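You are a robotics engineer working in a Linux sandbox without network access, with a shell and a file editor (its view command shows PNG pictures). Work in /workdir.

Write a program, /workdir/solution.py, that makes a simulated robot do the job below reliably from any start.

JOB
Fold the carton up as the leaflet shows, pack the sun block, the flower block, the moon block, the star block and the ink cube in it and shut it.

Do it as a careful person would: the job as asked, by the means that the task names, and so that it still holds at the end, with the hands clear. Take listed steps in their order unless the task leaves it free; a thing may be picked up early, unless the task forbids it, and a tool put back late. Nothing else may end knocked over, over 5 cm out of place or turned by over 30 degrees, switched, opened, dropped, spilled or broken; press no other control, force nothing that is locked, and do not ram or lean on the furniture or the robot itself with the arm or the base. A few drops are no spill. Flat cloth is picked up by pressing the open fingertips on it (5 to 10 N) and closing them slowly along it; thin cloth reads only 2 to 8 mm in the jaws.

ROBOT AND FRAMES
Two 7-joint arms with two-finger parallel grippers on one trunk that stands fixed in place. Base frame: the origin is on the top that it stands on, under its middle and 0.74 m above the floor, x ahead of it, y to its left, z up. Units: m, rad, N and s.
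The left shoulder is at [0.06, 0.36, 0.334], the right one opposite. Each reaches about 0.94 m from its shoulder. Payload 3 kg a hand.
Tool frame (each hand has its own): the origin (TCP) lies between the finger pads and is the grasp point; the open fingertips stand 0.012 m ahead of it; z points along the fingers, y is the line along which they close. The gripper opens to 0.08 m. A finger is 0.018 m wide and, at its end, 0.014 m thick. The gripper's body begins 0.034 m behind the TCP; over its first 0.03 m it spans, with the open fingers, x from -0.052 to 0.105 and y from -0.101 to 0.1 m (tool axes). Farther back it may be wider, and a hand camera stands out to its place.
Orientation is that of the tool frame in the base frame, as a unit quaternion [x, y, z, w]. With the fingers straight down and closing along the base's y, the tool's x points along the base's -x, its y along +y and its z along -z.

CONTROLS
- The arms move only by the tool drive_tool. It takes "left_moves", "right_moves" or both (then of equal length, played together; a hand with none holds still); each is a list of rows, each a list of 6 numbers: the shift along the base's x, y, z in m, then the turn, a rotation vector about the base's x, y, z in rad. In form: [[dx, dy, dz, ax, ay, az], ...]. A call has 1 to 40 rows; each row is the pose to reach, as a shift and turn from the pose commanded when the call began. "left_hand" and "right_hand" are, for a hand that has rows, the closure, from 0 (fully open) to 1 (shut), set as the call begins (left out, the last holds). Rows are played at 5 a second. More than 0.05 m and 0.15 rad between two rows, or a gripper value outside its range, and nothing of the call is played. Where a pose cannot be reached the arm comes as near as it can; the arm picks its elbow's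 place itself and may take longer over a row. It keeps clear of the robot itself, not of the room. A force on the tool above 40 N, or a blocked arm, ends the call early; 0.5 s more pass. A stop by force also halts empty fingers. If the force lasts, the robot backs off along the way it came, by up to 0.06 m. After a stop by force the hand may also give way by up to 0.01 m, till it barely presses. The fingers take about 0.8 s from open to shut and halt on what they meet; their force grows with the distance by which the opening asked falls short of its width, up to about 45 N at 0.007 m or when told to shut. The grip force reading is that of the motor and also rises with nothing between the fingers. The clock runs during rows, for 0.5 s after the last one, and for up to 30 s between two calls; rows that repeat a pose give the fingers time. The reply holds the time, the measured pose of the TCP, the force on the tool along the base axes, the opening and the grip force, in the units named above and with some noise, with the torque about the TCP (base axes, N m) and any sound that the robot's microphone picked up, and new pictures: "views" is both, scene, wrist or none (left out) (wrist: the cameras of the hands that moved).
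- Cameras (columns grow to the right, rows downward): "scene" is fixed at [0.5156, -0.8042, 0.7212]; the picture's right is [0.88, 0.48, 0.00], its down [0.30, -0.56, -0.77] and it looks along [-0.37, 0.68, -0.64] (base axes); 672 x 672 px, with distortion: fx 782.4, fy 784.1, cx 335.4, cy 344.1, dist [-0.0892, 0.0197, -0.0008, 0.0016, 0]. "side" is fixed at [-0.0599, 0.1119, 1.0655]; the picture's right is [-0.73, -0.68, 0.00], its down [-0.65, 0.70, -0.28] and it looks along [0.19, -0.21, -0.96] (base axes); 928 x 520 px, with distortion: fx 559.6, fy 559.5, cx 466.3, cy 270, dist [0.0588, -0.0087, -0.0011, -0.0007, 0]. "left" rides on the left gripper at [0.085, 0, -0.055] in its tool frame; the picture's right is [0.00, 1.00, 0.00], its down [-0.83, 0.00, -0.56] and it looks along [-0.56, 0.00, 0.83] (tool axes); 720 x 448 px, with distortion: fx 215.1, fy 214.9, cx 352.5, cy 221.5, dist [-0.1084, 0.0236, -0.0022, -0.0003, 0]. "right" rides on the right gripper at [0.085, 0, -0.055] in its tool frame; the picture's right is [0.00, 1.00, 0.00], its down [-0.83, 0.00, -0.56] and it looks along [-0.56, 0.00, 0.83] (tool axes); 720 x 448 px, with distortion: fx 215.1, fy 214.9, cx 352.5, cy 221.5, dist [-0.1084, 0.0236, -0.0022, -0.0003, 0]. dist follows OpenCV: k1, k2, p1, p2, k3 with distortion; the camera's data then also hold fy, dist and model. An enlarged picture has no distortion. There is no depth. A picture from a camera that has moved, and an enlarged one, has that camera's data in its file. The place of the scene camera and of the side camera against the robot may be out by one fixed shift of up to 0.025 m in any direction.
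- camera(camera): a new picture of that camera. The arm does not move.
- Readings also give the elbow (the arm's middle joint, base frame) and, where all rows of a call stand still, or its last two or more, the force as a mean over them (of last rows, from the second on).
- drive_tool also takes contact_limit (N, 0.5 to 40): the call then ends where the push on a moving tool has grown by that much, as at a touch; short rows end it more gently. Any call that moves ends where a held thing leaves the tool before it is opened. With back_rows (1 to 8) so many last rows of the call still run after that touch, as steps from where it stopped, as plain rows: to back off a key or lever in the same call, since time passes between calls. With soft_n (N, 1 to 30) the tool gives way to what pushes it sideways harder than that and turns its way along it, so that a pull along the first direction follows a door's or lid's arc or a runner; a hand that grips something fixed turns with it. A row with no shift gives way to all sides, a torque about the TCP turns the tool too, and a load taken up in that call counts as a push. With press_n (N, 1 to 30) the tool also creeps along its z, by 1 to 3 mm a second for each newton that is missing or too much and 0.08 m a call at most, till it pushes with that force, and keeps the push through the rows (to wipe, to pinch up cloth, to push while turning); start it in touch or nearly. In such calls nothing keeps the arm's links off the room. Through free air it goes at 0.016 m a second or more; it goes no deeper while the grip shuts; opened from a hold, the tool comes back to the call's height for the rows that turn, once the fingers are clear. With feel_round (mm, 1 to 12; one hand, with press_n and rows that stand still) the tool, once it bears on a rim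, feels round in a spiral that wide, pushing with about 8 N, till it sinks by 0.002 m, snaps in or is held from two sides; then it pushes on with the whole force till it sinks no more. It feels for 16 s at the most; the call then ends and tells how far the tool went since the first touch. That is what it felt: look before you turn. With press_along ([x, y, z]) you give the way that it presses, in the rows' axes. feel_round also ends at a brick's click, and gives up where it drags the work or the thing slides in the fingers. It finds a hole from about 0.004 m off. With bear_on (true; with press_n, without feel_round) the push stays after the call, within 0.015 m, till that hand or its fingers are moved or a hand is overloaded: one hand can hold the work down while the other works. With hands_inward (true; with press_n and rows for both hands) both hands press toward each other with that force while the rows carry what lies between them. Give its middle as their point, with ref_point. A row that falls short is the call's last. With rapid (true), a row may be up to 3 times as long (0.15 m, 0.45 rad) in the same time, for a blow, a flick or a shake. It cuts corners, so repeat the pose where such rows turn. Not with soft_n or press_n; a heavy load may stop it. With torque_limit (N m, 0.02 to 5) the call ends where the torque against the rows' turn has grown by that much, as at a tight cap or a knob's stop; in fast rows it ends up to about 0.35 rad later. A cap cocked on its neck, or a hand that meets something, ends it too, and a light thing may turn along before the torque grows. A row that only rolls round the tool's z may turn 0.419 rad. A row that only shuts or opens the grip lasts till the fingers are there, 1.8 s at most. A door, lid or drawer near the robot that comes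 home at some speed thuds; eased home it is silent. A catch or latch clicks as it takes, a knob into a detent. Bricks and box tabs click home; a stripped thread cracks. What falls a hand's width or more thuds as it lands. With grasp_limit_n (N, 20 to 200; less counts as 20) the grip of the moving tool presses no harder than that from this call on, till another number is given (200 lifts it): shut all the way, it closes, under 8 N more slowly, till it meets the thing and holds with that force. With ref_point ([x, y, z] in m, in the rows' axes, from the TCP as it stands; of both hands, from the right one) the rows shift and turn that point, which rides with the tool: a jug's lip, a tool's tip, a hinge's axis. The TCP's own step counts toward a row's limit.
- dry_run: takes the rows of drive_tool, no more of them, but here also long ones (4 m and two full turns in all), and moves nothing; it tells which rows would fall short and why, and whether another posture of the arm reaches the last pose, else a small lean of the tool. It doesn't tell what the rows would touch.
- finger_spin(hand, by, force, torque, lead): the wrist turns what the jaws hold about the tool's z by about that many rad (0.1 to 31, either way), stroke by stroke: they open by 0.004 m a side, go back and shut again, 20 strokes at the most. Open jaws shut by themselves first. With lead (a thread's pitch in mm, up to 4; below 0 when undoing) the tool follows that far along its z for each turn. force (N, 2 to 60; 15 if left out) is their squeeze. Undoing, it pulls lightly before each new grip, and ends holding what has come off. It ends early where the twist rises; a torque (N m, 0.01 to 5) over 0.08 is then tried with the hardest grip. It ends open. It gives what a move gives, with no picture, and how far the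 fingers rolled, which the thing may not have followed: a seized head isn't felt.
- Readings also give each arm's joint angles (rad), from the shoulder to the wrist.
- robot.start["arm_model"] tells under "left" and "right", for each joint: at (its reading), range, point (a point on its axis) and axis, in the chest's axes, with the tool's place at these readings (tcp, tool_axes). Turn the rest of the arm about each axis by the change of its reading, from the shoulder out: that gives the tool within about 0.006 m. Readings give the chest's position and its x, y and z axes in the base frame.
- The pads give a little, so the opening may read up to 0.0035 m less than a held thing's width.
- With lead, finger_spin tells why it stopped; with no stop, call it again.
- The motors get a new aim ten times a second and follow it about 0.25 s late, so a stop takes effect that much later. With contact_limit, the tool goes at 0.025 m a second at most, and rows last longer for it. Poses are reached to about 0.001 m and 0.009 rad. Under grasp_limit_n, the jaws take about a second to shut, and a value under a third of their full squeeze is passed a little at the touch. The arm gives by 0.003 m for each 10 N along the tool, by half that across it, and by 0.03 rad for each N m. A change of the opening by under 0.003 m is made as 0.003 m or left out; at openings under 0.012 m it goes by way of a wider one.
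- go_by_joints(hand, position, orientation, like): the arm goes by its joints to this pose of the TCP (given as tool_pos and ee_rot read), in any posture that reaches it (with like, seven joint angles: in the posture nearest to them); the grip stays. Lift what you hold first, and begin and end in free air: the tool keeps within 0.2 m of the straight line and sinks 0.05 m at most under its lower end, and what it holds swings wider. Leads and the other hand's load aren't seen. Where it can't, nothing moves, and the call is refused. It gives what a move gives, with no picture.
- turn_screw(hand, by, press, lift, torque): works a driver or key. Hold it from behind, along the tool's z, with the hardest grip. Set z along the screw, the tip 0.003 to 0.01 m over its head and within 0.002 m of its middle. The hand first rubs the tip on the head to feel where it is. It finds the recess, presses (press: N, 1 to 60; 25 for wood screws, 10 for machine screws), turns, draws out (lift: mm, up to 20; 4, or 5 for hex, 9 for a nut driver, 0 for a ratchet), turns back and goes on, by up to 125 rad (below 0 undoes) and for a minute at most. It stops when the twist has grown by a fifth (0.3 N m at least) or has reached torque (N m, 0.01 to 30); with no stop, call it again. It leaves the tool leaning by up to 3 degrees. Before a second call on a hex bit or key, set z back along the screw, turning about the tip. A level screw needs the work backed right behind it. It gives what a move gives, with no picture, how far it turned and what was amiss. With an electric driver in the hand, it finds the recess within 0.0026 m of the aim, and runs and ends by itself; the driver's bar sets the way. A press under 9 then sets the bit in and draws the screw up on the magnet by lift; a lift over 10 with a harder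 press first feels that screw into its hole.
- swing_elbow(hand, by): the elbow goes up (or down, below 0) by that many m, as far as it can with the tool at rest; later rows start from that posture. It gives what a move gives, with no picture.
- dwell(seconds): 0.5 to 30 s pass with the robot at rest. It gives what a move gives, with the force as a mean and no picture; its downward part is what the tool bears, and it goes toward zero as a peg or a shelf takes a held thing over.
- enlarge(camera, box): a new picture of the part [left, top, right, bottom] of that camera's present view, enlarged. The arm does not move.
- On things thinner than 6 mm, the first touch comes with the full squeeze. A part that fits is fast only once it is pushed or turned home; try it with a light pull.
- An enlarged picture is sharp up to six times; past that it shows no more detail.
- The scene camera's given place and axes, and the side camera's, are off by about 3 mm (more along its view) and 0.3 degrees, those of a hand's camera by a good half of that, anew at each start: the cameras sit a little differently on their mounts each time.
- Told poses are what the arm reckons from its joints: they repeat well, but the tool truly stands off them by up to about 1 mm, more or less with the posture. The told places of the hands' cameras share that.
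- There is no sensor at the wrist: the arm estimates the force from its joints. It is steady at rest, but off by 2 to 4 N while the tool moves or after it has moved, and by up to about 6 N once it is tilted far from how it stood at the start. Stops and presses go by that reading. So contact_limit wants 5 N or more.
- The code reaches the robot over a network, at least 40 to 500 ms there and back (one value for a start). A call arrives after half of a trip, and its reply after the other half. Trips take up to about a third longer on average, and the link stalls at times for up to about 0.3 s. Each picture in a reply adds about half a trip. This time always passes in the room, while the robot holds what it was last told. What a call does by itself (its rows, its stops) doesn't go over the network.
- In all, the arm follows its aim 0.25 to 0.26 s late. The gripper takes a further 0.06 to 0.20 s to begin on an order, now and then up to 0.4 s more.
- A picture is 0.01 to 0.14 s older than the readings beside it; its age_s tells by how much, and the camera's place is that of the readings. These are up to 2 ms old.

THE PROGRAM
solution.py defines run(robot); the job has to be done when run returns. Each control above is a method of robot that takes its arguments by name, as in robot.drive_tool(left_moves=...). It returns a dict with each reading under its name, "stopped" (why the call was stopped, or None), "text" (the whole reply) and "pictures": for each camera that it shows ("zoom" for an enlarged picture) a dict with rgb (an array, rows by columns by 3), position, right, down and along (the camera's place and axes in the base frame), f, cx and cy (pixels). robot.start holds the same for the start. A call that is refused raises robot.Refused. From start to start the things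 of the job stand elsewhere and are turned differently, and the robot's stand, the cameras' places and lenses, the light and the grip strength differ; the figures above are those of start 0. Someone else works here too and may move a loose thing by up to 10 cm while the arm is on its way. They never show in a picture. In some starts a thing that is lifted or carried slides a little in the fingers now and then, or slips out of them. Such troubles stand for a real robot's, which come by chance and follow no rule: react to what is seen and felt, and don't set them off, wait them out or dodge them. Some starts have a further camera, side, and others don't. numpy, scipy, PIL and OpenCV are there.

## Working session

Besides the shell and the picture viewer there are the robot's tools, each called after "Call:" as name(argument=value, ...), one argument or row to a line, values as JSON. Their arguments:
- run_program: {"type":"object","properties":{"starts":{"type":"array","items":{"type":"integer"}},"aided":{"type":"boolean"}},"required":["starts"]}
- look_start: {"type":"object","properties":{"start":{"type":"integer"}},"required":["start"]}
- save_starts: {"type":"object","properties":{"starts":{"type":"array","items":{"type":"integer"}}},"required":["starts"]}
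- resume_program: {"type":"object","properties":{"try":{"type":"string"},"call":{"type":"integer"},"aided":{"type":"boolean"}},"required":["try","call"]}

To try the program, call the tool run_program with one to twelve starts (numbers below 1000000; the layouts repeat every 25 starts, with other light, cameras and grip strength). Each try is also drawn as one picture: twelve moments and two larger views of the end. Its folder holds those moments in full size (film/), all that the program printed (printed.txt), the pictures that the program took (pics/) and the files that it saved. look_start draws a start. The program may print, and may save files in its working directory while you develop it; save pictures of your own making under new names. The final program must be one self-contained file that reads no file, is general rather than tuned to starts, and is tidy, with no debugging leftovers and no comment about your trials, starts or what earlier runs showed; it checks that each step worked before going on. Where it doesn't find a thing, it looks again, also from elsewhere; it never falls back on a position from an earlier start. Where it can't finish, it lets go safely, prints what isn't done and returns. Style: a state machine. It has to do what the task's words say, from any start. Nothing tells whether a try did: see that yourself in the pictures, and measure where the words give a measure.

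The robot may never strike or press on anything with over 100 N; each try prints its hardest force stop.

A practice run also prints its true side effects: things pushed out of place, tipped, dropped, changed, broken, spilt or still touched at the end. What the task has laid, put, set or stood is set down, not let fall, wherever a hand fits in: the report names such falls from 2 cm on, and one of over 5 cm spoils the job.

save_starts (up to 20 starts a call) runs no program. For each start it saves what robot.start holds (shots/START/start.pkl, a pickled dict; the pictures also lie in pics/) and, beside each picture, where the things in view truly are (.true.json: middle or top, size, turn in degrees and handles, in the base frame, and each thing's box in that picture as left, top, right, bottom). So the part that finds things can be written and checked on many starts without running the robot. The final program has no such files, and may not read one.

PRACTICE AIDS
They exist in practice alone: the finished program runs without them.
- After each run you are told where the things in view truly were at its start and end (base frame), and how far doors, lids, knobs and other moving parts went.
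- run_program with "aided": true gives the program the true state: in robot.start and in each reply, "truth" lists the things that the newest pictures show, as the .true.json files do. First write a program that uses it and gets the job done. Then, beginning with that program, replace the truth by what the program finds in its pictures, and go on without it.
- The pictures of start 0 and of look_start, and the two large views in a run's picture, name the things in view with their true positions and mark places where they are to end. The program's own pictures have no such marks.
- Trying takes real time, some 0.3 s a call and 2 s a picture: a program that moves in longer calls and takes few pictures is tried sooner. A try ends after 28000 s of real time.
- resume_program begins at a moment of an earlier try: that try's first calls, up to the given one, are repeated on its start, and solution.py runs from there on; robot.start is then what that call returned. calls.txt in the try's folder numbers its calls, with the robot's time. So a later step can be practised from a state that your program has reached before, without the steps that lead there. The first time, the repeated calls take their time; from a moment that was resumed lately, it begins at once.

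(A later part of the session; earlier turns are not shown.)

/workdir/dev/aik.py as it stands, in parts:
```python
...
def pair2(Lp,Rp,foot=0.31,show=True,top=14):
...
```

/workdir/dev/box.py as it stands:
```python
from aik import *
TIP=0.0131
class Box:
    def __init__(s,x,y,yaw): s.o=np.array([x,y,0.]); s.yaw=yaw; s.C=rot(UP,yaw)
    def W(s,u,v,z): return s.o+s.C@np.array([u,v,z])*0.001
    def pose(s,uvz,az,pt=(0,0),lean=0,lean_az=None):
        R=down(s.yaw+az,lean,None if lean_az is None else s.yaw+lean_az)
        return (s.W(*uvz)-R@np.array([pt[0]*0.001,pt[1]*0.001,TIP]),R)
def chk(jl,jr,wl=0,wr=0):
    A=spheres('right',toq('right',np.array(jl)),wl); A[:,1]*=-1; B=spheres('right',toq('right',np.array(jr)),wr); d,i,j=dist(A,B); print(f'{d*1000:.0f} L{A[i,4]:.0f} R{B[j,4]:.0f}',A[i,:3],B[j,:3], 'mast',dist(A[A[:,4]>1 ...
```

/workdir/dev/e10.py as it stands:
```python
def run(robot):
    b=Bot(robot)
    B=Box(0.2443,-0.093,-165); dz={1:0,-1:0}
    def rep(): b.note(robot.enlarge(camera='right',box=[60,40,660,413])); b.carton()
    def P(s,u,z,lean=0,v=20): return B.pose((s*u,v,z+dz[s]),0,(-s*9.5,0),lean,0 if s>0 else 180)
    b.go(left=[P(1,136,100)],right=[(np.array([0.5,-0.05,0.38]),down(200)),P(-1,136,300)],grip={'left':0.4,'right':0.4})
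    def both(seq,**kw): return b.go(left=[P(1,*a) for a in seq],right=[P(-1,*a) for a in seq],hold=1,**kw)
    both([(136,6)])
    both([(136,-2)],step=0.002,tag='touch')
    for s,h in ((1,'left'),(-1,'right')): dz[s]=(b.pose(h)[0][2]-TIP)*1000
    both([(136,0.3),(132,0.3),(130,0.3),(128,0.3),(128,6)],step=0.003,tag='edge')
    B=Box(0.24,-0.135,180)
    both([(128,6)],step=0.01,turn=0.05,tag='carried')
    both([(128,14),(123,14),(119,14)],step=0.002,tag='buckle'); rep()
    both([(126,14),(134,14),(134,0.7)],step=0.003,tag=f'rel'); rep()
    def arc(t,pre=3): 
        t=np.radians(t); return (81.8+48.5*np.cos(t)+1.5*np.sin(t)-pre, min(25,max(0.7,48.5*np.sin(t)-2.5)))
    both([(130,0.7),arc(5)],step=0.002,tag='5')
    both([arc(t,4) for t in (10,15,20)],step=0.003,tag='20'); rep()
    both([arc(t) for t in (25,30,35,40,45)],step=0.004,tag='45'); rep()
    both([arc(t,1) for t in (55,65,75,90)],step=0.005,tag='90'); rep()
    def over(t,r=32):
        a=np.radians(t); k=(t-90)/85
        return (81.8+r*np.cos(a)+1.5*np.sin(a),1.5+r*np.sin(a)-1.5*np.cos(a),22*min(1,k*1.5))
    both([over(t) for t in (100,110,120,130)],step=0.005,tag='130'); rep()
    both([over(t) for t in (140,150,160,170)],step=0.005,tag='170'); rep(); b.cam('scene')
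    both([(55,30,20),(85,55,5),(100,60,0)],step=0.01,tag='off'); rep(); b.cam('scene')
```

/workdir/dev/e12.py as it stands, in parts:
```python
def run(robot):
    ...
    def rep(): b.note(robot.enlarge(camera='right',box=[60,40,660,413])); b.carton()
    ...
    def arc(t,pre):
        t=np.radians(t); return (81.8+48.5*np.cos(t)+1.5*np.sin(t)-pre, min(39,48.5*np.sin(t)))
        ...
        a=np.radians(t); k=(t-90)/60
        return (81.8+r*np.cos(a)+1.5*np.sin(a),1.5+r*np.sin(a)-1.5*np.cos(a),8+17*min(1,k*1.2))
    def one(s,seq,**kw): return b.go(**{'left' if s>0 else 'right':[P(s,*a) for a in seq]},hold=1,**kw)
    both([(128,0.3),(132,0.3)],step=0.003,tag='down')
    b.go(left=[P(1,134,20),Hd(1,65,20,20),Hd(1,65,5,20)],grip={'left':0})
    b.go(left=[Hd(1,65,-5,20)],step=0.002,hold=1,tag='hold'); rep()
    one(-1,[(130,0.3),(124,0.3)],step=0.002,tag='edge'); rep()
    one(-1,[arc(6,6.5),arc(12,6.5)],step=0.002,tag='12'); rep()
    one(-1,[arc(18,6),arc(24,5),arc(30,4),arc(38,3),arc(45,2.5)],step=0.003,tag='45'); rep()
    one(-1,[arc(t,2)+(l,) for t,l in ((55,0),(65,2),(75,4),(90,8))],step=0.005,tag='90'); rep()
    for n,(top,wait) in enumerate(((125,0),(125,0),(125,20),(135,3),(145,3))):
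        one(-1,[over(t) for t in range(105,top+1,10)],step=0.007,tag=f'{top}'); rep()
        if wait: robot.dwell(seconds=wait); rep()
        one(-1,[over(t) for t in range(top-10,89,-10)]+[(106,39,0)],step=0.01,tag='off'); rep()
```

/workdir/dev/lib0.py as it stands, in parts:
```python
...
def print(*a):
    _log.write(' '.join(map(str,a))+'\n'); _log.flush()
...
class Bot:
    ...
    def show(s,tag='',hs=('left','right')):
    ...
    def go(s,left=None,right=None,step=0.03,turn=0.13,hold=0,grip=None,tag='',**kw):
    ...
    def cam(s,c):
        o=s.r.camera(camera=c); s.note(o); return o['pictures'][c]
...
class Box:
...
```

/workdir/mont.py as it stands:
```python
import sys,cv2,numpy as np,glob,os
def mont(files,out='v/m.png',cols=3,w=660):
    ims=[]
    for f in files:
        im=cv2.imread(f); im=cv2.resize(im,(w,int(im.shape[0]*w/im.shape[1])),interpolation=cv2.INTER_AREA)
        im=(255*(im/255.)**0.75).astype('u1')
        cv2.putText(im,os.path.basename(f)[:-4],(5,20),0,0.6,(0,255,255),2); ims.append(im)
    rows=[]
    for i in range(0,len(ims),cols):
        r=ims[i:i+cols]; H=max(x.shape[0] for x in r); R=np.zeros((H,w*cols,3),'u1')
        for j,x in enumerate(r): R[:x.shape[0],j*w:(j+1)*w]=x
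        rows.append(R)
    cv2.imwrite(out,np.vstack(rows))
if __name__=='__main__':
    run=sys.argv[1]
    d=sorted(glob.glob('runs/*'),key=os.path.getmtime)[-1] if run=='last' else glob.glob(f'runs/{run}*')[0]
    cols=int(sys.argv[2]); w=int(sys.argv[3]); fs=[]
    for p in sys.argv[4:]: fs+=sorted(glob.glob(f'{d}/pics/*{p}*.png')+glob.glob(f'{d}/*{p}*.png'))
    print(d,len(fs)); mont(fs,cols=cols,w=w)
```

Call:
resume_program(
  try="023_start20",
  call=5,
  aided=true,
)

```text
start 20: the program ran to its end; ended at 84 s after 38 calls; force stops 1, the hardest at 40 N; side effects: gift box is still touched; picture: runs/026_start20/film.png
truly, at the start (base frame, m): carton middle [0.244, -0.093, 0.002], turned -165.0 degrees; sun block middle [0.041, 0.163, 0.014], turned -95.0 degrees; carton inside top [0.245, -0.095, 0.003], turned -165.0 degrees; flower block middle [0.102, 0.158, 0.014], turned -95.0 degrees; moon block middle [0.223, 0.149, 0.014], turned -95.0 degrees; star block middle [0.284, 0.144, 0.014], turned -95.0 degrees; ink cube middle [0.162, 0.153, 0.014], turned -95.0 degrees; box folding leaflet middle [0.515, -0.046, 0.133], turned -88.0 degrees; yellow t-shirt middle [0.481, 0.35, 0.036], its own corners (two of the hem, then the upper outer ends) [[0.402, 0.345, 0.005], [0.474, 0.353, 0.005], [0.53, 0.251, 0.005], [0.426, 0.426, 0.005]], the middle of its top edge [0.565, 0.327, 0.009], 20% lying open; blue basket middle [0.478, 0.34, 0.04], turned -90.0 degrees; carton left side middle [0.347, -0.066, 0.002], turned to -0.0 degrees (shut 90.0, open 0.0); carton left front ear middle [0.322, 0.028, 0.002], turned to -0.0 degrees (shut 90.0, open 0.0); carton left back ear middle [0.371, -0.159, 0.002], turned to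 0.0 degrees (shut 90.0, open 0.0); order tray middle [0.162, 0.153, 0.005], turned -5.0 degrees
truly, at the end (base frame, m): carton middle [0.238, -0.136, 0.002], turned 180.0 degrees; carton inside top [0.238, -0.138, 0.003], turned 180.0 degrees; flower block middle [0.102, 0.158, 0.014], turned -95.0 degrees; moon block middle [0.223, 0.149, 0.014], turned -95.0 degrees; star block middle [0.284, 0.144, 0.014], turned -95.0 degrees; ink cube middle [0.162, 0.153, 0.014], turned -95.0 degrees; carton right side middle [0.132, -0.136, 0.002], turned to 1.0 degrees (shut 90.0, open 0.0); carton left side middle [0.344, -0.137, 0.002], turned to 1.8 degrees (shut 90.0, open 0.0); carton left back ear middle [0.343, -0.232, 0.002], turned to 0.3 degrees (shut 90.0, open 0.0); carton right back ear middle [0.131, -0.232, 0.002], turned to 0.4 degrees (shut 90.0, open 0.0); carton right front ear middle [0.132, -0.038, 0.002], turned to 0.0 degrees (shut 90.0, open 0.0); carton back wall middle [0.237, -0.232, 0.002], turned to 0.0 degrees (shut 90.0, open 0.0); carton front wall middle [0.238, -0.04, 0.002], turned to 0.0 degrees (shut 90.0, open 0.0); carton left front ear middle [0.344, -0.039, 0.002], turned to -0.0 degrees (shut 90.0, open 0.0); carton wall top middle [0.238, -0.012, 0.002], turned to -0.0 degrees (shut 90.0, open 0.0); carton inner wall middle [0.238, 0.015, 0.002], turned to -0.0 degrees (shut 90.0, open 0.0)
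truly, parts that move: carton left side turns from 90 (shut) to 0 (open) degrees: -0 at the start, -0 to 11.9 on the way, 1.8 at the end; carton left front ear turns from 90 (shut) to 0 (open) degrees: -0 at the start, -0 to -0 on the way, -0 at the end; carton left back ear turns from 90 (shut) to 0 (open) degrees: 0 at the start, 0 to 0.3 on the way, 0.3 at the end; carton right side turns from 90 (shut) to 0 (open) degrees: -0 at the start, -0.2 to 1.1 on the way, 1 at the end; carton right back ear turns from 90 (shut) to 0 (open) degrees: 0 at the start, 0 to 0.5 on the way, 0.4 at the end; carton right front ear turns from 90 (shut) to 0 (open) degrees: -0 at the start, -0 to -0 on the way, 0 at the end; carton back wall turns from 90 (shut) to 0 (open) degrees: -0 at the start, -0.8 to 0.1 on the way, 0 at the end; carton right lid wing turns from 90 (shut) to 0 (open) degrees: 0 at the start, 0 to 0 on the way, 0 at the end
```

```bash
cd /workdir && ./lg
```

```text
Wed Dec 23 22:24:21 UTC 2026
/workdir/runs/026_start20
=== live from here
[carried] #5 t=16.1 
   l p=100 -155 18 e=-3.0 -0.1 -0.9 F=-6 -1 -2 op=48
   r p=380 -155 19 e=2.4 -0.1 0.4 F=6 0 -1 op=48
[down] #6 t=17.8 
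   l p=99 -156 14 e=0.3 -0.7 0.1 F=-0 -0 -0 op=48
   r p=382 -156 13 e=0.1 -0.7 0.2 F=0 0 -0 op=48
[] #7 t=19.4 
   l p=180 -135 20 e=0.4 -0.1 -0.7 F=-1 -1 1 op=80 q=2.0 0.6 -0.6 2.3 -0.1 0.2 1.6
[hold] #8 t=21.2 
   l p=179 -136 18 e=-0.0 -0.5 6.9 F=0 5 21 op=80
   carton [0.24, -0.135, 0.002] 180.0 0 {}
[edge] #10 t=23.1 
   r p=378 -156 14 e=4.2 -1.0 1.3 F=10 -3 0 op=48
   carton [0.238, -0.136, 0.002] 180.0 0 {'ls': 1.1}
[12] #12 t=25.3 
   r p=376 -156 24 e=3.8 -0.8 0.9 F=10 -2 -1 op=48
   carton [0.238, -0.137, 0.002] 180.0 0 {'ls': 11.9}
[45] #14 t=27.3 STOP stopped in row 7 (left hand): the force on the tool passed its limit at 40 N (the readings are from after the 
   r p=373 -155 34 e=8.5 -0.3 -12.9 F=1 -1 0 op=48 q=0.5 0.3 0.0 2.8 -0.1 0.1 0.7
   carton [0.238, -0.136, 0.002] 180.0 0 {'ls': 1.7, 'rs': 1.1}
[90] #16 t=30.8 
   r p=333 -155 50 e=0.2 0.2 0.2 F=1 0 1 op=48
   carton [0.238, -0.136, 0.002] 180.0 0 {'ls': 1.7, 'rs': 1.1}
[125] #18 t=32.6 
   r p=315 -155 43 e=0.6 0.4 0.4 F=1 1 0 op=48
   carton [0.238, -0.136, 0.002] 180.0 0 {'ls': 1.7, 'rs': 1.1}
[off] #20 t=34.8 
   r p=355 -155 52 e=-0.1 0.3 -0.1 F=0 0 0 op=48
   carton [0.238, -0.136, 0.002] 180.0 0 {'ls': 1.7, 'rs': 1.1}
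[125] #22 t=37.3 
   r p=315 -155 42 e=0.2 0.0 0.1 F=1 -0 1 op=48
   carton [0.238, -0.136, 0.002] 180.0 0 {'ls': 1.7, 'rs': 1.1}
[off] #24 t=39.5 
   r p=356 -155 52 e=0.7 0.0 0.0 F=1 0 1 op=48
   carton [0.238, -0.136, 0.002] 180.0 0 {'ls': 1.7, 'rs': 1.1}
[125] #26 t=42.0 
   r p=315 -154 43 e=0.7 0.5 0.6 F=1 1 2 op=48
   carton [0.238, -0.136, 0.002] 180.0 0 {'ls': 1.7, 'rs': 1.1}
   carton [0.238, -0.136, 0.002] 180.0 0 {'ls': 1.8, 'rs': 1.0}
[off] #30 t=65.0 
   r p=356 -156 51 e=0.2 -0.5 -0.3 F=1 -1 1 op=48
   carton [0.238, -0.136, 0.002] 180.0 0 {'ls': 1.8, 'rs': 1.0}
[135] #32 t=67.7 
   r p=310 -155 38 e=0.3 0.1 0.6 F=2 0 2 op=48
   carton [0.238, -0.136, 0.002] 180.0 0 {'ls': 1.8, 'rs': 1.0}
   carton [0.238, -0.136, 0.002] 180.0 0 {'ls': 1.8, 'rs': 1.0}
[off] #36 t=74.0 
   r p=356 -154 52 e=0.9 0.5 0.5 F=0 -1 1 op=48
   carton [0.238, -0.136, 0.002] 180.0 0 {'ls': 1.8, 'rs': 1.0}
[145] #38 t=76.9 
   r p=306 -155 32 e=0.7 0.1 0.5 F=1 1 2 op=48
   carton [0.238, -0.136, 0.002] 180.0 0 {'ls': 1.8, 'rs': 1.0}
   carton [0.238, -0.136, 0.002] 180.0 0 {'ls': 1.8, 'rs': 1.0}
[off] #42 t=83.3 
   r p=356 -155 52 e=0.4 0.1 -0.2 F=1 1 1 op=48
   carton [0.238, -0.136, 0.002] 180.0 0 {'ls': 1.8, 'rs': 1.0}
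```

```bash
cd /workdir && cat > tape.py <<'EOF'
import pickle,sys,glob,os
def load(run):
    d=sorted(glob.glob('/workdir/runs/*'),key=os.path.getmtime)[-1] if run=='last' else glob.glob(f'/workdir/runs/{run}*')[0]
    out=[]
    with open(d+'/tape.pkl','rb') as f:
        while True:
            try: out.append(pickle.load(f))
            except EOFError: return out
if __name__=='__main__':
    T=load(sys.argv[1])
    for n in sys.argv[2:]: print(n,T[int(n)][0]); print(T[int(n)][2].get('text',T[int(n)][2])[:1500])
EOF
python3 tape.py 026 12 14; grep -n "strike\|hardest\|stop" runs/026_start20/printed.txt | head
```

```text
12 drive_tool
t: 25.3
left_tool_pos: [0.1771, -0.1368, 0.0176]
left_ee_rot: [-0.003, 0.985, 0.0, 0.172]
left_wrist_force: [-4.8, 2.9, 18.7]
left_ft_torque: [0.21, 0.2, 0.2]
left_opening: 0.0801
left_grasp_force: 0.1
left_joint angles: [2.007, 0.628, -0.562, 2.34, -0.11, 0.239, 1.651]
left_elbow: [-0.0029, 0.122, 0.5491]
right_tool_pos: [0.3764, -0.1558, 0.0237]
right_ee_rot: [0.002, 1.0, 0.002, 0.004]
right_wrist_force: [9.7, -1.9, -1.4]
right_ft_torque: [0.03, -0.2, -0.06]
right_opening: 0.048
right_grasp_force: 0.3
right_joint angles: [0.511, 0.323, 0.026, 2.749, -0.15, 0.061, 0.689]
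right_elbow: [0.2151, -0.271, 0.607]
right joints allow a turn about the tool's z of: [2.269, -5.061]
chest position: [0.0, 0.0001, 0.334]
chest axes: [[1.0, 0.0, 0.0001], [0.0, 1.0, -0.0001], [-0.0001, 0.0001, 1.0]]
14 drive_tool
t: 27.3
left_tool_pos: [0.1764, -0.1368, 0.0185]
left_ee_rot: [-0.002, 0.985, -0.001, 0.17]
left_wrist_force: [-1.3, -1.2, -0.1]
left_ft_torque: [0.05, 0.04, 0.09]
left_opening: 0.0801
left_grasp_force: 0.1
left_joint angles: [2.005, 0.623, -0.56, 2.342, -0.11, 0.241, 1.648]
left_elbow: [-0.002, 0.1229, 0.55]
right_tool_pos: [0.3727, -0.1553, 0.0341]
right_ee_rot: [0.0, 1.0, 0.002, 0.004]
right_wrist_force: [0.7, -0.6, 0.4]
right_ft_torque: [-0.01, -0.03, 0.02]
right_opening: 0.048
right_grasp_force: 0.0
right_joint angles: [0.504, 0.281, 0.04, 2.768, -0.145, 0.084, 0.688]
right_elbow: [0.204, -0.2769, 0.6151]
right joints allow a turn about the tool's z of: [2.269, -5.061]
chest position: [0.0, 0.0001, 0.334]
chest axes: [[1.0, 0.0, 0.0], [0.0, 1.0, 0.0], [0.0, 0.0, 1.0]]
stops so far: 1, the hardest at 40 N
stopped in row 7 (left hand): the force on the tool passed its limit at 40 N (the readings are from after the stop); the commanded pose is now the measured one
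```

```bash
cd /workdir && python3 - <<'EOF'
s=open('dev/e12.py').read()
i=s.index("    one(-1,[arc(18,6)")
s=s[:i]+'''    for t,p in ((15,6),(18,6),(21,5.5),(24,5),(27,4.5),(30,4),(34,3.5),(38,3),(45,2.5)):
        o=one(-1,[arc(t,p)],step=0.003,tag=f'{t}'); b.show('',['left']); rep()
        if o['stopped']: break
'''
open('dev/e13.py','w').write(s)
EOF
sed -i 's/if not tag or o\[.stopped.\] or .out of. in o\[.text.\] else/if "out of" in o["text"] else/' dev/lib0.py && grep -n '"out of"' dev/lib0.py | cut -c1-80; ./mk e13 026 12
```

```text
44:            print(f"   {h[0]} p={f(p*1000,0)} e={f((p-cp)*1000)} F={f(o[h+'_w
ok ('/workdir/runs/026_start20/tape.pkl',12)
```

Call:
resume_program(
  try="026_start20",
  call=12,
  aided=true,
)

```text
start 20: the program ran to its end; ended at 37 s after 19 calls; force stops 0; side effects: gift box is still touched; picture: runs/027_start20/film.png
truly, at the start (base frame, m): carton middle [0.244, -0.093, 0.002], turned -165.0 degrees; sun block middle [0.041, 0.163, 0.014], turned -95.0 degrees; carton inside top [0.245, -0.095, 0.003], turned -165.0 degrees; flower block middle [0.102, 0.158, 0.014], turned -95.0 degrees; moon block middle [0.223, 0.149, 0.014], turned -95.0 degrees; star block middle [0.284, 0.144, 0.014], turned -95.0 degrees; ink cube middle [0.162, 0.153, 0.014], turned -95.0 degrees; box folding leaflet middle [0.515, -0.046, 0.133], turned -88.0 degrees; yellow t-shirt middle [0.481, 0.35, 0.036], its own corners (two of the hem, then the upper outer ends) [[0.402, 0.345, 0.005], [0.474, 0.353, 0.005], [0.53, 0.251, 0.005], [0.426, 0.426, 0.005]], the middle of its top edge [0.565, 0.327, 0.009], 20% lying open; blue basket middle [0.478, 0.34, 0.04], turned -90.0 degrees; carton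 left side middle [0.347, -0.066, 0.002], turned to -0.0 degrees (shut 90.0, open 0.0); carton left front ear middle [0.322, 0.028, 0.002], turned to -0.0 degrees (shut 90.0, open 0.0); carton left back ear middle [0.371, -0.159, 0.002], turned to 0.0 degrees (shut 90.0, open 0.0); order tray middle [0.162, 0.153, 0.005], turned -5.0 degrees
truly, at the end (base frame, m): carton middle [0.238, -0.137, 0.002], turned 180.0 degrees; carton inside top [0.238, -0.139, 0.003], turned 180.0 degrees; flower block middle [0.102, 0.158, 0.014], turned -95.0 degrees; moon block middle [0.223, 0.149, 0.014], turned -95.0 degrees; star block middle [0.284, 0.144, 0.014], turned -95.0 degrees; ink cube middle [0.162, 0.153, 0.014], turned -95.0 degrees; carton right side middle [0.132, -0.137, 0.002], turned to 0.2 degrees (shut 90.0, open 0.0); carton left side middle [0.344, -0.137, 0.002], turned to 0.1 degrees (shut 90.0, open 0.0); carton left back ear middle [0.343, -0.233, 0.002], turned to 0.3 degrees (shut 90.0, open 0.0); carton right back ear middle [0.131, -0.232, 0.002], turned to 0.5 degrees (shut 90.0, open 0.0); carton right front ear middle [0.132, -0.039, 0.002], turned to 0.0 degrees (shut 90.0, open 0.0); carton back wall middle [0.237, -0.233, 0.002], turned to 0.1 degrees (shut 90.0, open 0.0); carton front wall middle [0.238, -0.041, 0.002], turned to 0.0 degrees (shut 90.0, open 0.0); carton left front ear middle [0.344, -0.04, 0.002], turned to -0.0 degrees (shut 90.0, open 0.0); carton wall top middle [0.238, -0.013, 0.002], turned to -0.0 degrees (shut 90.0, open 0.0); carton inner wall middle [0.238, 0.015, 0.002], turned to -0.0 degrees (shut 90.0, open 0.0)
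truly, parts that move: carton left side turns from 90 (shut) to 0 (open) degrees: -0 at the start, -0 to 12.7 on the way, 0.1 at the end; carton left front ear turns from 90 (shut) to 0 (open) degrees: -0 at the start, -0 to -0 on the way, -0 at the end; carton left back ear turns from 90 (shut) to 0 (open) degrees: 0 at the start, 0 to 0.3 on the way, 0.3 at the end; carton right side turns from 90 (shut) to 0 (open) degrees: -0 at the start, -0.2 to 0.2 on the way, 0.2 at the end; carton right back ear turns from 90 (shut) to 0 (open) degrees: 0 at the start, 0 to 0.5 on the way, 0.5 at the end; carton right front ear turns from 90 (shut) to 0 (open) degrees: -0 at the start, -0 to -0 on the way, 0 at the end; carton back wall turns from 90 (shut) to 0 (open) degrees: -0 at the start, -0.8 to 0.1 on the way, 0.1 at the end; carton right lid wing turns from 90 (shut) to 0 (open) degrees: 0 at the start, 0 to 0 on the way, 0 at the end
```

```bash
cd /workdir && ./lg
```

```text
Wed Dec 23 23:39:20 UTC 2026
/workdir/runs/027_start20
=== live from here
[12] #12 t=25.3 
   r p=376 -156 24 e=3.8 -0.8 0.9 F=10 -2 -1 op=48
   carton [0.238, -0.137, 0.002] 180.0 0 {'ls': 11.9}
[15] #14 t=26.6 
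   r p=376 -155 26 e=3.6 -0.4 0.2 F=8 -2 -2 op=48
[] #14 t=26.6 
   l p=177 -137 18 e=-2.4 -1.8 7.0 F=-5 3 19 op=80
   carton [0.238, -0.137, 0.002] 180.0 0 {'ls': 12.7}
[18] #16 t=27.8 
   r p=372 -156 28 e=-0.2 -0.5 -0.1 F=0 -0 -1 op=48
[] #16 t=27.8 
   l p=177 -137 18 e=-2.5 -1.9 7.0 F=-5 3 19 op=80
   carton [0.238, -0.137, 0.002] 180.0 0 {}
[21] #18 t=29.1 
   r p=372 -156 30 e=0.3 -0.7 -0.3 F=0 -1 -0 op=48
[] #18 t=29.1 
   l p=177 -137 18 e=-2.5 -1.9 7.0 F=-5 2 19 op=80
   carton [0.238, -0.137, 0.002] 180.0 0 {}
[24] #20 t=30.3 
   r p=371 -156 32 e=-0.5 -0.7 -0.0 F=1 -1 -1 op=48
[] #20 t=30.3 
   l p=177 -137 18 e=-2.4 -2.0 7.0 F=-5 2 18 op=80
   carton [0.238, -0.137, 0.002] 180.0 0 {}
[27] #22 t=31.5 
   r p=371 -156 34 e=0.2 -0.6 -0.3 F=0 -0 -0 op=48
[] #22 t=31.5 
   l p=177 -137 18 e=-2.4 -2.0 7.0 F=-4 0 18 op=80
   carton [0.238, -0.137, 0.002] 180.0 0 {}
[30] #24 t=32.8 
   r p=370 -156 37 e=-0.2 -1.0 -0.2 F=-0 0 -0 op=48
[] #24 t=32.8 
   l p=177 -137 18 e=-2.4 -2.0 7.0 F=-4 0 18 op=80
   carton [0.238, -0.137, 0.002] 180.0 0 {}
[34] #26 t=34.2 
   r p=369 -155 39 e=-0.0 -0.1 -0.4 F=0 0 -0 op=48
[] #26 t=34.2 
   l p=177 -137 18 e=-2.3 -2.0 7.0 F=-4 0 18 op=80
   carton [0.238, -0.137, 0.002] 180.0 0 {}
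[38] #28 t=35.7 
   r p=368 -156 42 e=0.4 -0.7 -0.6 F=0 -0 -0 op=48
[] #28 t=35.7 
   l p=177 -137 18 e=-2.3 -2.0 7.0 F=-4 0 18 op=80
   carton [0.238, -0.137, 0.002] 180.0 0 {}
[45] #30 t=37.1 
   r p=364 -156 47 e=-0.3 -0.5 0.0 F=1 -1 0 op=48
[] #30 t=37.1 
   l p=177 -137 18 e=-2.3 -2.0 7.0 F=-4 0 18 op=80
   carton [0.238, -0.137, 0.002] 180.0 0 {}
```

```bash
cd /workdir && python3 - <<'EOF'
s=open('dev/e10.py').read()
i=s.index("    both([(136,0.3),(132")
s=s[:i]+'''    both([(136,0.3,-3),(132,0.3,-3),(130,0,-3),(128,-0.3,-3),(128,6,-3)],step=0.003,tag='edge')
    B=Box(0.24,-0.135,180)
    both([(128,6,-3)],step=0.01,turn=0.05,tag='carried')
    def gap(): return (b.pose('right')[0][0]-b.pose('left')[0][0])*1000
    both([(128,13,-3)],step=0.003); g0=gap()
    for u in (124,122,120,118,116.5):
        both([(u,13,-3)],step=0.002,tag=f'sq {u}'); print('shrunk',g0-gap())
        if g0-gap()>2.5: break
    rep()
    def dig(t,pre,lean=-3):
        t=np.radians(t); r=48.5-pre; return (81.8+r*np.cos(t)+0.7*np.sin(t),1.5+r*np.sin(t)-0.7*np.cos(t),lean)
    both([dig(20,7),dig(25,6.5),dig(30,6)],step=0.003,tag='30'); rep()
    both([dig(35,6),dig(42,6)],step=0.003,tag='42'); rep()
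    both([dig(35,5),dig(28,3),dig(22,0),dig(20,-5),(134,4,0)],step=0.005,tag='rel'); rep()
    def arc(t,pre,lean=0):
        t=np.radians(t); return (81.8+48.5*np.cos(t)+1.5*np.sin(t)-pre, min(39,48.5*np.sin(t)-10),lean)
    def over(t,r=38):
        a=np.radians(t); k=(t-90)/60
        return (81.8+r*np.cos(a)+1.5*np.sin(a),1.5+r*np.sin(a)-1.5*np.cos(a),15*min(1,k*1.2))
    def one(s,seq,**kw): return b.go(**{'left' if s>0 else 'right':[P(s,*a) for a in seq]},hold=1,**kw)
    both([(127.5,6,0)],step=0.003,tag='seat'); rep()
    one(-1,[arc(25,3),arc(30,4),arc(38,4),arc(45,3)],step=0.004,tag='45'); rep()
    one(-1,[arc(t,2) for t in (55,65,75,90)],step=0.005,tag='90'); rep()
    for n,(top,wait) in enumerate(((125,0),(125,15),(145,0))):
        one(-1,[over(t) for t in range(105,top+1,10)],step=0.007,tag=f'{top}'); rep()
        if wait: robot.dwell(seconds=wait); rep()
        one(-1,[over(t) for t in range(top-10,89,-10)]+[(106,39,0)],step=0.01,tag='off'); rep()
'''
open('dev/e14.py','w').write(s)
EOF
./mk e14 023 3
```

```text
ok ('/workdir/runs/023_start20/tape.pkl',3)
```

Call:
resume_program(
  try="023_start20",
  call=3,
  aided=true,
)

```text
start 20: the program ran to its end; ended at 66 s after 33 calls; force stops 0; side effects: none; picture: runs/028_start20/film.png
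truly, at the start (base frame, m): carton middle [0.244, -0.093, 0.002], turned -165.0 degrees; sun block middle [0.041, 0.163, 0.014], turned -95.0 degrees; carton inside top [0.245, -0.095, 0.003], turned -165.0 degrees; flower block middle [0.102, 0.158, 0.014], turned -95.0 degrees; moon block middle [0.223, 0.149, 0.014], turned -95.0 degrees; star block middle [0.284, 0.144, 0.014], turned -95.0 degrees; ink cube middle [0.162, 0.153, 0.014], turned -95.0 degrees; box folding leaflet middle [0.515, -0.046, 0.133], turned -88.0 degrees; yellow t-shirt middle [0.481, 0.35, 0.036], its own corners (two of the hem, then the upper outer ends) [[0.402, 0.345, 0.005], [0.474, 0.353, 0.005], [0.53, 0.251, 0.005], [0.426, 0.426, 0.005]], the middle of its top edge [0.565, 0.327, 0.009], 20% lying open; blue basket middle [0.478, 0.34, 0.04], turned -90.0 degrees; carton left side middle [0.347, -0.066, 0.002], turned to -0.0 degrees (shut 90.0, open 0.0); carton left front ear middle [0.322, 0.028, 0.002], turned to -0.0 degrees (shut 90.0, open 0.0); carton left back ear middle [0.371, -0.159, 0.002], turned to 0.0 degrees (shut 90.0, open 0.0); order tray middle [0.162, 0.153, 0.005], turned -5.0 degrees
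truly, at the end (base frame, m): carton middle [0.242, -0.135, 0.002], turned 180.0 degrees; carton inside top [0.242, -0.136, 0.003], turned 180.0 degrees; flower block middle [0.102, 0.158, 0.014], turned -95.0 degrees; moon block middle [0.223, 0.149, 0.014], turned -95.0 degrees; star block middle [0.284, 0.144, 0.014], turned -95.0 degrees; ink cube middle [0.162, 0.153, 0.014], turned -95.0 degrees; carton right side middle [0.137, -0.134, 0.008], turned to 16.4 degrees (shut 90.0, open 0.0); carton left side middle [0.329, -0.135, 0.026], turned to 77.8 degrees (shut 90.0, open 0.0); carton right back ear middle [0.137, -0.23, 0.008], turned to 0.0 degrees (shut 90.0, open 0.0); carton left back ear middle [0.329, -0.23, 0.025], turned to -0.9 degrees (shut 90.0, open 0.0); carton right front ear middle [0.137, -0.037, 0.008], turned to 0.0 degrees (shut 90.0, open 0.0); carton left front ear middle [0.329, -0.037, 0.025], turned to -0.9 degrees (shut 90.0, open 0.0); carton back wall middle [0.242, -0.231, 0.002], turned to 0.0 degrees (shut 90.0, open 0.0); carton front wall middle [0.242, -0.038, 0.002], turned to 0.0 degrees (shut 90.0, open 0.0); carton right lid wing middle [0.146, -0.325, 0.002], turned to 0.1 degrees (shut 90.0, open 0.0); carton left lid wing middle [0.337, -0.325, 0.002], turned to 0.0 degrees (shut 90.0, open 0.0)
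truly, parts that move: carton left side turns from 90 (shut) to 0 (open) degrees: -0 at the start, -0 to 139.4 on the way, 77.8 at the end; carton left front ear turns from 90 (shut) to 0 (open) degrees: -0 at the start, -4.6 to -0 on the way, -0.9 at the end; carton left back ear turns from 90 (shut) to 0 (open) degrees: 0 at the start, -4.6 to 0 on the way, -0.9 at the end; carton right side turns from 90 (shut) to 0 (open) degrees: -0 at the start, -0 to 38.3 on the way, 16.4 at the end; carton right back ear turns from 90 (shut) to 0 (open) degrees: 0 at the start, 0 to 0 on the way, 0 at the end; carton right front ear turns from 90 (shut) to 0 (open) degrees: -0 at the start, -0 to -0 on the way, 0 at the end; carton back wall turns from 90 (shut) to 0 (open) degrees: -0 at the start, -0.8 to 0.3 on the way, 0 at the end; carton right lid wing turns from 90 (shut) to 0 (open) degrees: 0 at the start, 0 to 0.2 on the way, 0.1 at the end
```

```bash
cd /workdir && ./lg
```

```text
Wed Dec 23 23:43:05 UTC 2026
/workdir/runs/028_start20
=== live from here
[touch] #3 t=11.4 
   l p=109 -150 13 e=-0.0 -0.5 2.0 F=-1 1 6 op=48
   r p=390 -75 13 e=0.2 -0.4 1.6 F=-1 -2 3 op=48
[edge] #4 t=13.9 
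   l p=114 -148 19 e=-2.8 -0.8 -0.4 F=-7 -2 -2 op=48
   r p=384 -77 20 e=2.6 0.1 1.1 F=7 3 0 op=48
[carried] #5 t=16.4 
   l p=100 -156 19 e=-3.4 -0.5 -1.0 F=-7 0 -1 op=48
   r p=379 -155 20 e=2.1 -0.4 0.3 F=7 1 1 op=48
[] #6 t=17.8 
   l p=101 -155 26 e=-2.6 0.0 -0.1 F=-6 0 -2 op=48
   r p=379 -155 26 e=2.6 -0.4 0.2 F=6 1 -0 op=48
[sq 124] #7 t=19.1 
   l p=100 -155 26 e=-6.9 0.1 -0.5 F=-15 0 -2 op=48
   r p=379 -155 28 e=5.9 -0.2 1.5 F=15 -1 0 op=48
shrunk 0.40000000000009095
[sq 122] #8 t=20.1 
   l p=101 -155 25 e=-8.5 0.4 -1.4 F=-17 0 -2 op=48
   r p=378 -155 28 e=7.4 0.3 1.5 F=18 -1 0 op=48
shrunk 1.300000000000125
[sq 120] #9 t=21.1 
   l p=102 -155 26 e=-9.3 0.0 -1.0 F=-20 1 -2 op=48
   r p=377 -155 29 e=7.9 0.4 2.8 F=21 -2 2 op=48
shrunk 4.000000000000057
   carton [0.24, -0.135, 0.002] 180.0 0 {'ls': 18.6, 'rs': 13.9}
[30] #11 t=23.2 
   l p=106 -155 37 e=-6.3 -0.1 0.9 F=-16 0 1 op=48
   r p=373 -154 38 e=5.5 0.5 2.8 F=15 -3 3 op=48
   carton [0.24, -0.135, 0.002] 180.0 0 {'ls': 29.6, 'rs': 27.2}
[42] #13 t=25.1 
   l p=111 -155 45 e=-6.3 -0.4 1.8 F=-15 2 5 op=48
   r p=368 -154 46 e=5.1 0.5 3.3 F=12 -0 6 op=48
   carton [0.24, -0.135, 0.002] 180.0 0 {'ls': 40.9, 'rs': 38.3}
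[rel] #15 t=28.5 
   l p=96 -155 17 e=0.0 -0.1 0.1 F=-1 -0 1 op=48
   r p=384 -155 17 e=0.1 -0.2 0.3 F=1 -0 0 op=48
   carton [0.241, -0.135, 0.002] 180.0 0 {'ls': 17.7, 'rs': 16.2}
[seat] #17 t=30.1 
   l p=102 -155 19 e=-1.1 0.2 -0.3 F=-3 0 -0 op=48
   r p=378 -155 19 e=1.3 -0.2 0.6 F=2 -1 0 op=48
   carton [0.241, -0.135, 0.002] 180.0 0 {'ls': 18.9, 'rs': 16.6}
[45] #19 t=32.8 
   r p=366 -155 38 e=1.9 0.1 1.0 F=6 0 0 op=48
   carton [0.239, -0.135, 0.002] 180.0 0 {'ls': 43.9, 'rs': 17.3}
[90] #21 t=35.6 
   r p=332 -155 52 e=0.8 -0.4 0.5 F=4 -1 -0 op=48
   carton [0.24, -0.135, 0.003] 180.0 1 {'ls': 90.3, 'rs': 17.9}
[125] #23 t=37.2 
   r p=314 -155 45 e=1.1 0.3 0.7 F=5 -1 2 op=48
   carton [0.24, -0.135, 0.003] 180.0 1 {'ls': 123.7, 'rs': 17.9}
[off] #25 t=39.5 
   r p=355 -156 51 e=-0.4 -0.8 -0.4 F=-0 -0 1 op=48
   carton [0.242, -0.135, 0.002] 180.0 0 {'ls': 64.6, 'rs': 16.5}
[125] #27 t=41.9 
   r p=314 -156 45 e=0.5 -0.5 0.7 F=3 1 3 op=48
   carton [0.241, -0.135, 0.002] 180.0 0 {'ls': 124.6, 'rs': 16.5}
   carton [0.241, -0.135, 0.002] 180.0 0 {'ls': 124.7, 'rs': 16.5}
[off] #31 t=60.0 
   r p=355 -156 51 e=-0.4 -1.2 -0.3 F=1 -0 -0 op=48
   carton [0.242, -0.135, 0.002] 180.0 0 {'ls': 73.8, 'rs': 16.4}
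[145] #33 t=62.8 
   r p=307 -155 38 e=2.5 -0.4 3.4 F=7 0 10 op=48
   carton [0.241, -0.134, 0.002] -180.0 0 {'ls': 139.4, 'lfe': -4.6, 'lbe': -4.6, 'rs': 16.6}
[off] #35 t=65.5 
   r p=356 -156 52 e=0.3 -1.0 0.1 F=-0 -1 0 op=48
   carton [0.242, -0.135, 0.002] 180.0 0 {'ls': 77.8, 'lfe': -0.9, 'lbe': -0.9, 'rs': 16.4}
```

```bash
cd /workdir && python3 - <<'EOF'
s=open('dev/e14.py').read()
i=s.index("    for n,(top,wait)")
s=s[:i]+'''    def fold(s,top,waits):
        for wait in waits:
            one(s,[over(t) for t in (105,115,125,top)],step=0.007,tag=f'{top}'); rep()
            for w in wait: robot.dwell(seconds=w)
            one(s,[over(t) for t in (125,115,105,95)]+[(96,39,0)],step=0.01,tag=f'off {wait}'); rep()
    fold(-1,135,[[10],[20],[30]])
    both([(127.5,6,0)][:0] or [(0,0)]) if 0 else None
    one(-1,[(96,8,0),(83.8,8,0)],step=0.005,tag='low stop'); rep()
    one(1,[arc(25,3),arc(30,4),arc(38,4),arc(45,3)]+[arc(t,2) for t in (55,65,75,90)],step=0.005,tag='90'); rep()
    fold(1,135,[[30]])
    b.cam('scene')
'''
s=s.replace("    both([(127.5,6,0)][:0] or [(0,0)]) if 0 else None\n","")
open('dev/e15.py','w').write(s)
EOF
./mk e15 028 22
```

```text
ok ('/workdir/runs/028_start20/tape.pkl',22)
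```

Call:
resume_program(
  try="028_start20",
  call=22,
  aided=true,
)

```text
start 20: the program ran to its end; ended at 117 s after 19 calls; force stops 0; side effects: gift box right side is still touched; gift box left side is still touched; picture: runs/029_start20/film.png
truly, at the start (base frame, m): carton middle [0.244, -0.093, 0.002], turned -165.0 degrees; sun block middle [0.041, 0.163, 0.014], turned -95.0 degrees; carton inside top [0.245, -0.095, 0.003], turned -165.0 degrees; flower block middle [0.102, 0.158, 0.014], turned -95.0 degrees; moon block middle [0.223, 0.149, 0.014], turned -95.0 degrees; star block middle [0.284, 0.144, 0.014], turned -95.0 degrees; ink cube middle [0.162, 0.153, 0.014], turned -95.0 degrees; box folding leaflet middle [0.515, -0.046, 0.133], turned -88.0 degrees; yellow t-shirt middle [0.481, 0.35, 0.036], its own corners (two of the hem, then the upper outer ends) [[0.402, 0.345, 0.005], [0.474, 0.353, 0.005], [0.53, 0.251, 0.005], [0.426, 0.426, 0.005]], the middle of its top edge [0.565, 0.327, 0.009], 20% lying open; blue basket middle [0.478, 0.34, 0.04], turned -90.0 degrees; carton left side middle [0.347, -0.066, 0.002], turned to -0.0 degrees (shut 90.0, open 0.0); carton left front ear middle [0.322, 0.028, 0.002], turned to -0.0 degrees (shut 90.0, open 0.0); carton left back ear middle [0.371, -0.159, 0.002], turned to 0.0 degrees (shut 90.0, open 0.0); order tray middle [0.162, 0.153, 0.005], turned -5.0 degrees
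truly, at the end (base frame, m): carton middle [0.244, -0.135, 0.002], turned 180.0 degrees; carton inside top [0.244, -0.136, 0.003], turned 180.0 degrees; flower block middle [0.102, 0.158, 0.014], turned -95.0 degrees; moon block middle [0.223, 0.149, 0.014], turned -95.0 degrees; star block middle [0.284, 0.144, 0.014], turned -95.0 degrees; ink cube middle [0.162, 0.153, 0.014], turned -95.0 degrees; carton left side middle [0.321, -0.135, 0.026], turned to 99.5 degrees (shut 90.0, open 0.0); carton right side middle [0.142, -0.135, 0.015], turned to 33.1 degrees (shut 90.0, open 0.0); carton left back ear middle [0.321, -0.23, 0.026], turned to -0.5 degrees (shut 90.0, open 0.0); carton right back ear middle [0.142, -0.23, 0.015], turned to 0.0 degrees (shut 90.0, open 0.0); carton left front ear middle [0.321, -0.037, 0.026], turned to -0.4 degrees (shut 90.0, open 0.0); carton back wall middle [0.244, -0.231, 0.002], turned to 0.0 degrees (shut 90.0, open 0.0); carton right front ear middle [0.142, -0.037, 0.015], turned to 0.0 degrees (shut 90.0, open 0.0); carton front wall middle [0.244, -0.038, 0.002], turned to 0.0 degrees (shut 90.0, open 0.0); carton left lid wing middle [0.339, -0.325, 0.002], turned to 0.0 degrees (shut 90.0, open 0.0); carton wall top middle [0.244, -0.01, 0.002], turned to -0.0 degrees (shut 90.0, open 0.0)
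truly, parts that move: carton left side turns from 90 (shut) to 0 (open) degrees: -0 at the start, -0 to 134.6 on the way, 99.5 at the end; carton left front ear turns from 90 (shut) to 0 (open) degrees: -0 at the start, -0.4 to -0 on the way, -0.4 at the end; carton left back ear turns from 90 (shut) to 0 (open) degrees: 0 at the start, -0.5 to 0 on the way, -0.5 at the end; carton right side turns from 90 (shut) to 0 (open) degrees: -0 at the start, -0 to 38.3 on the way, 33.1 at the end; carton right back ear turns from 90 (shut) to 0 (open) degrees: 0 at the start, 0 to 0 on the way, 0 at the end; carton right front ear turns from 90 (shut) to 0 (open) degrees: -0 at the start, -0 to -0 on the way, 0 at the end; carton back wall turns from 90 (shut) to 0 (open) degrees: -0 at the start, -0.8 to 0.3 on the way, 0 at the end; carton right lid wing turns from 90 (shut) to 0 (open) degrees: 0 at the start, 0 to 0.1 on the way, 0.1 at the end
```

```bash
cd /workdir && ./lg
```

```text
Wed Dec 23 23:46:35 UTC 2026
/workdir/runs/029_start20
=== live from here
   carton [0.24, -0.135, 0.003] 180.0 1 {'ls': 90.3, 'rs': 17.9}
[135] #23 t=37.6 
   r p=309 -155 40 e=0.6 -0.4 0.8 F=3 -0 4 op=48
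   carton [0.241, -0.135, 0.002] 180.0 0 {'ls': 133.5, 'rs': 17.1}
[off [10]] #26 t=50.4 
   r p=346 -156 52 e=0.0 -1.0 -0.2 F=1 -0 1 op=48
   carton [0.242, -0.135, 0.002] 180.0 0 {'ls': 79.4, 'rs': 16.6}
[135] #28 t=52.9 
   r p=309 -155 40 e=0.4 0.1 0.7 F=4 -1 2 op=48
   carton [0.241, -0.135, 0.002] -180.0 0 {'ls': 134.3, 'rs': 16.6}
[off [20]] #31 t=76.0 
   r p=345 -156 51 e=-0.4 -0.6 -0.3 F=-1 0 2 op=48
   carton [0.242, -0.135, 0.002] 180.0 0 {'ls': 79.7, 'rs': 16.4}
[135] #33 t=78.4 
   r p=309 -155 40 e=0.4 -0.2 0.5 F=3 1 4 op=48
   carton [0.241, -0.134, 0.002] -180.0 0 {'ls': 134.5, 'rs': 16.5}
[off [30]] #36 t=111.3 
   r p=345 -156 52 e=-0.1 -0.9 0.0 F=0 -1 0 op=48
   carton [0.242, -0.135, 0.002] 180.0 0 {'ls': 80.0, 'rs': 16.3}
[low stop] #38 t=114.4 
   r p=333 -155 21 e=0.1 0.0 0.3 F=3 -0 1 op=48
   carton [0.241, -0.135, 0.002] 180.0 0 {'ls': 92.3, 'rs': 16.2}
[90] #40 t=116.5 
   l p=111 -155 32 e=-38.5 0.1 -19.4 F=-6 0 0 op=48 q=1.7 0.5 -0.2 2.3 0.3 0.4 1.2
    ['left hand out of reach, approached as far as the arm can: row 6 (row 6: the arm would meet the other arm; short by 0.004 m and 0.0 rad)']
```

```bash
cd /workdir && cat > chk.py <<'EOF'
import sys; sys.path.insert(0,'/workdir/dev')
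from box import *
from tape import load
T=load(sys.argv[1])
for n in sys.argv[2:]:
    o=T[int(n)][2]; print(n,o['left_joint angles'],o['right_joint angles']); chk(o['left_joint angles'],o['right_joint angles'],o['left_opening'],o['right_opening'])
EOF
python3 chk.py 029 21 23 38 40; python3 mont.py last 2 800 038 04
```

```text
21 [1.705, 0.539, -0.176, 2.288, 0.297, 0.333, 1.271] [0.525, 0.162, 0.084, 2.882, -0.127, 0.096, 0.74]
14 L6 R5 [ 0.103 -0.155  0.265] [ 0.213 -0.156  0.259] mast 0.02
23 [1.705, 0.539, -0.176, 2.288, 0.297, 0.333, 1.271] [0.269, 0.204, 0.37, 2.812, 0.211, 0.333, 0.436]
40 L8 R0 [ 0.1   -0.237  0.074] [ 0.06  -0.36   0.066] mast 0.02
38 [1.705, 0.539, -0.176, 2.288, 0.297, 0.332, 1.271] [0.588, 0.297, 0.002, 2.838, -0.209, 0.01, 0.803]
17 L6 R5 [ 0.103 -0.155  0.237] [ 0.216 -0.162  0.229] mast 0.02
40 [1.728, 0.51, -0.215, 2.295, 0.318, 0.363, 1.241] [0.593, 0.298, -0.003, 2.836, -0.211, 0.009, 0.803]
9 L6 R5 [ 0.112 -0.155  0.232] [ 0.216 -0.161  0.228] mast 0.026
runs/029_start20 4
```

View /workdir/runs/029_start20/film.png

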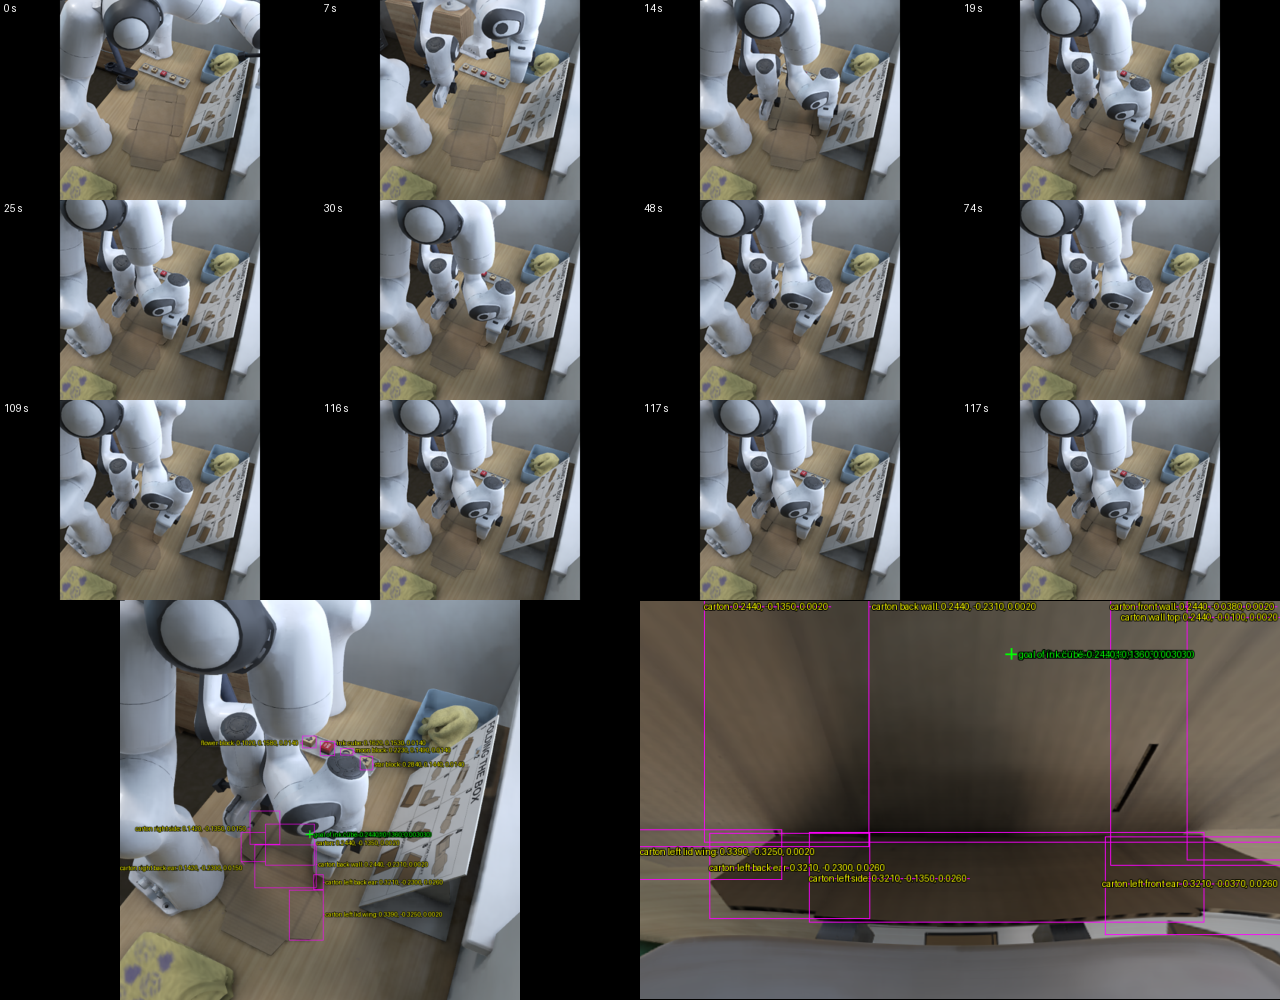

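```bash
cd /workdir/dev && cat > t.py <<'EOF'
from box import *
B=Box(0.24,-0.135,180)
def ear(s,e,phi,az,lean=0,la=0,r=40):
    a=np.radians(phi); d=np.array([-s*np.sin(a),e*np.cos(a)]); n=np.array([s*np.cos(a),e*np.sin(a)])
    p=np.array([s*82,e*68])+r*d+14*n
    return B.pose((*p,30),az,(0,0),lean,la)
for s,e in ((1,-1),(-1,-1),(1,1),(-1,1)):
  for azh in (90,-90):
    for az in (0,90,180,-90):
      H=(*B.pose((-s*82,-e*45,32),azh),0.003); sc=[]
      for phi in (0,45,90,145):
        W=(*ear(s,e,phi,az),0)
        sc.append(pair2(W,H,foot=0.42,show=False) if e<0 else pair2(H,W,foot=0.42,show=False))
      if min(sc)>0.005: print(s,e,'holder',azh,'worker',az,np.round(np.array(sc)*1000))
EOF
python3 t.py | cut -c1-120
```

```text
-1 -1 holder 90 worker -90 [38. 38. 38. 25.]
-1 1 holder -90 worker 90 [38. 39. 39. 25.]
```

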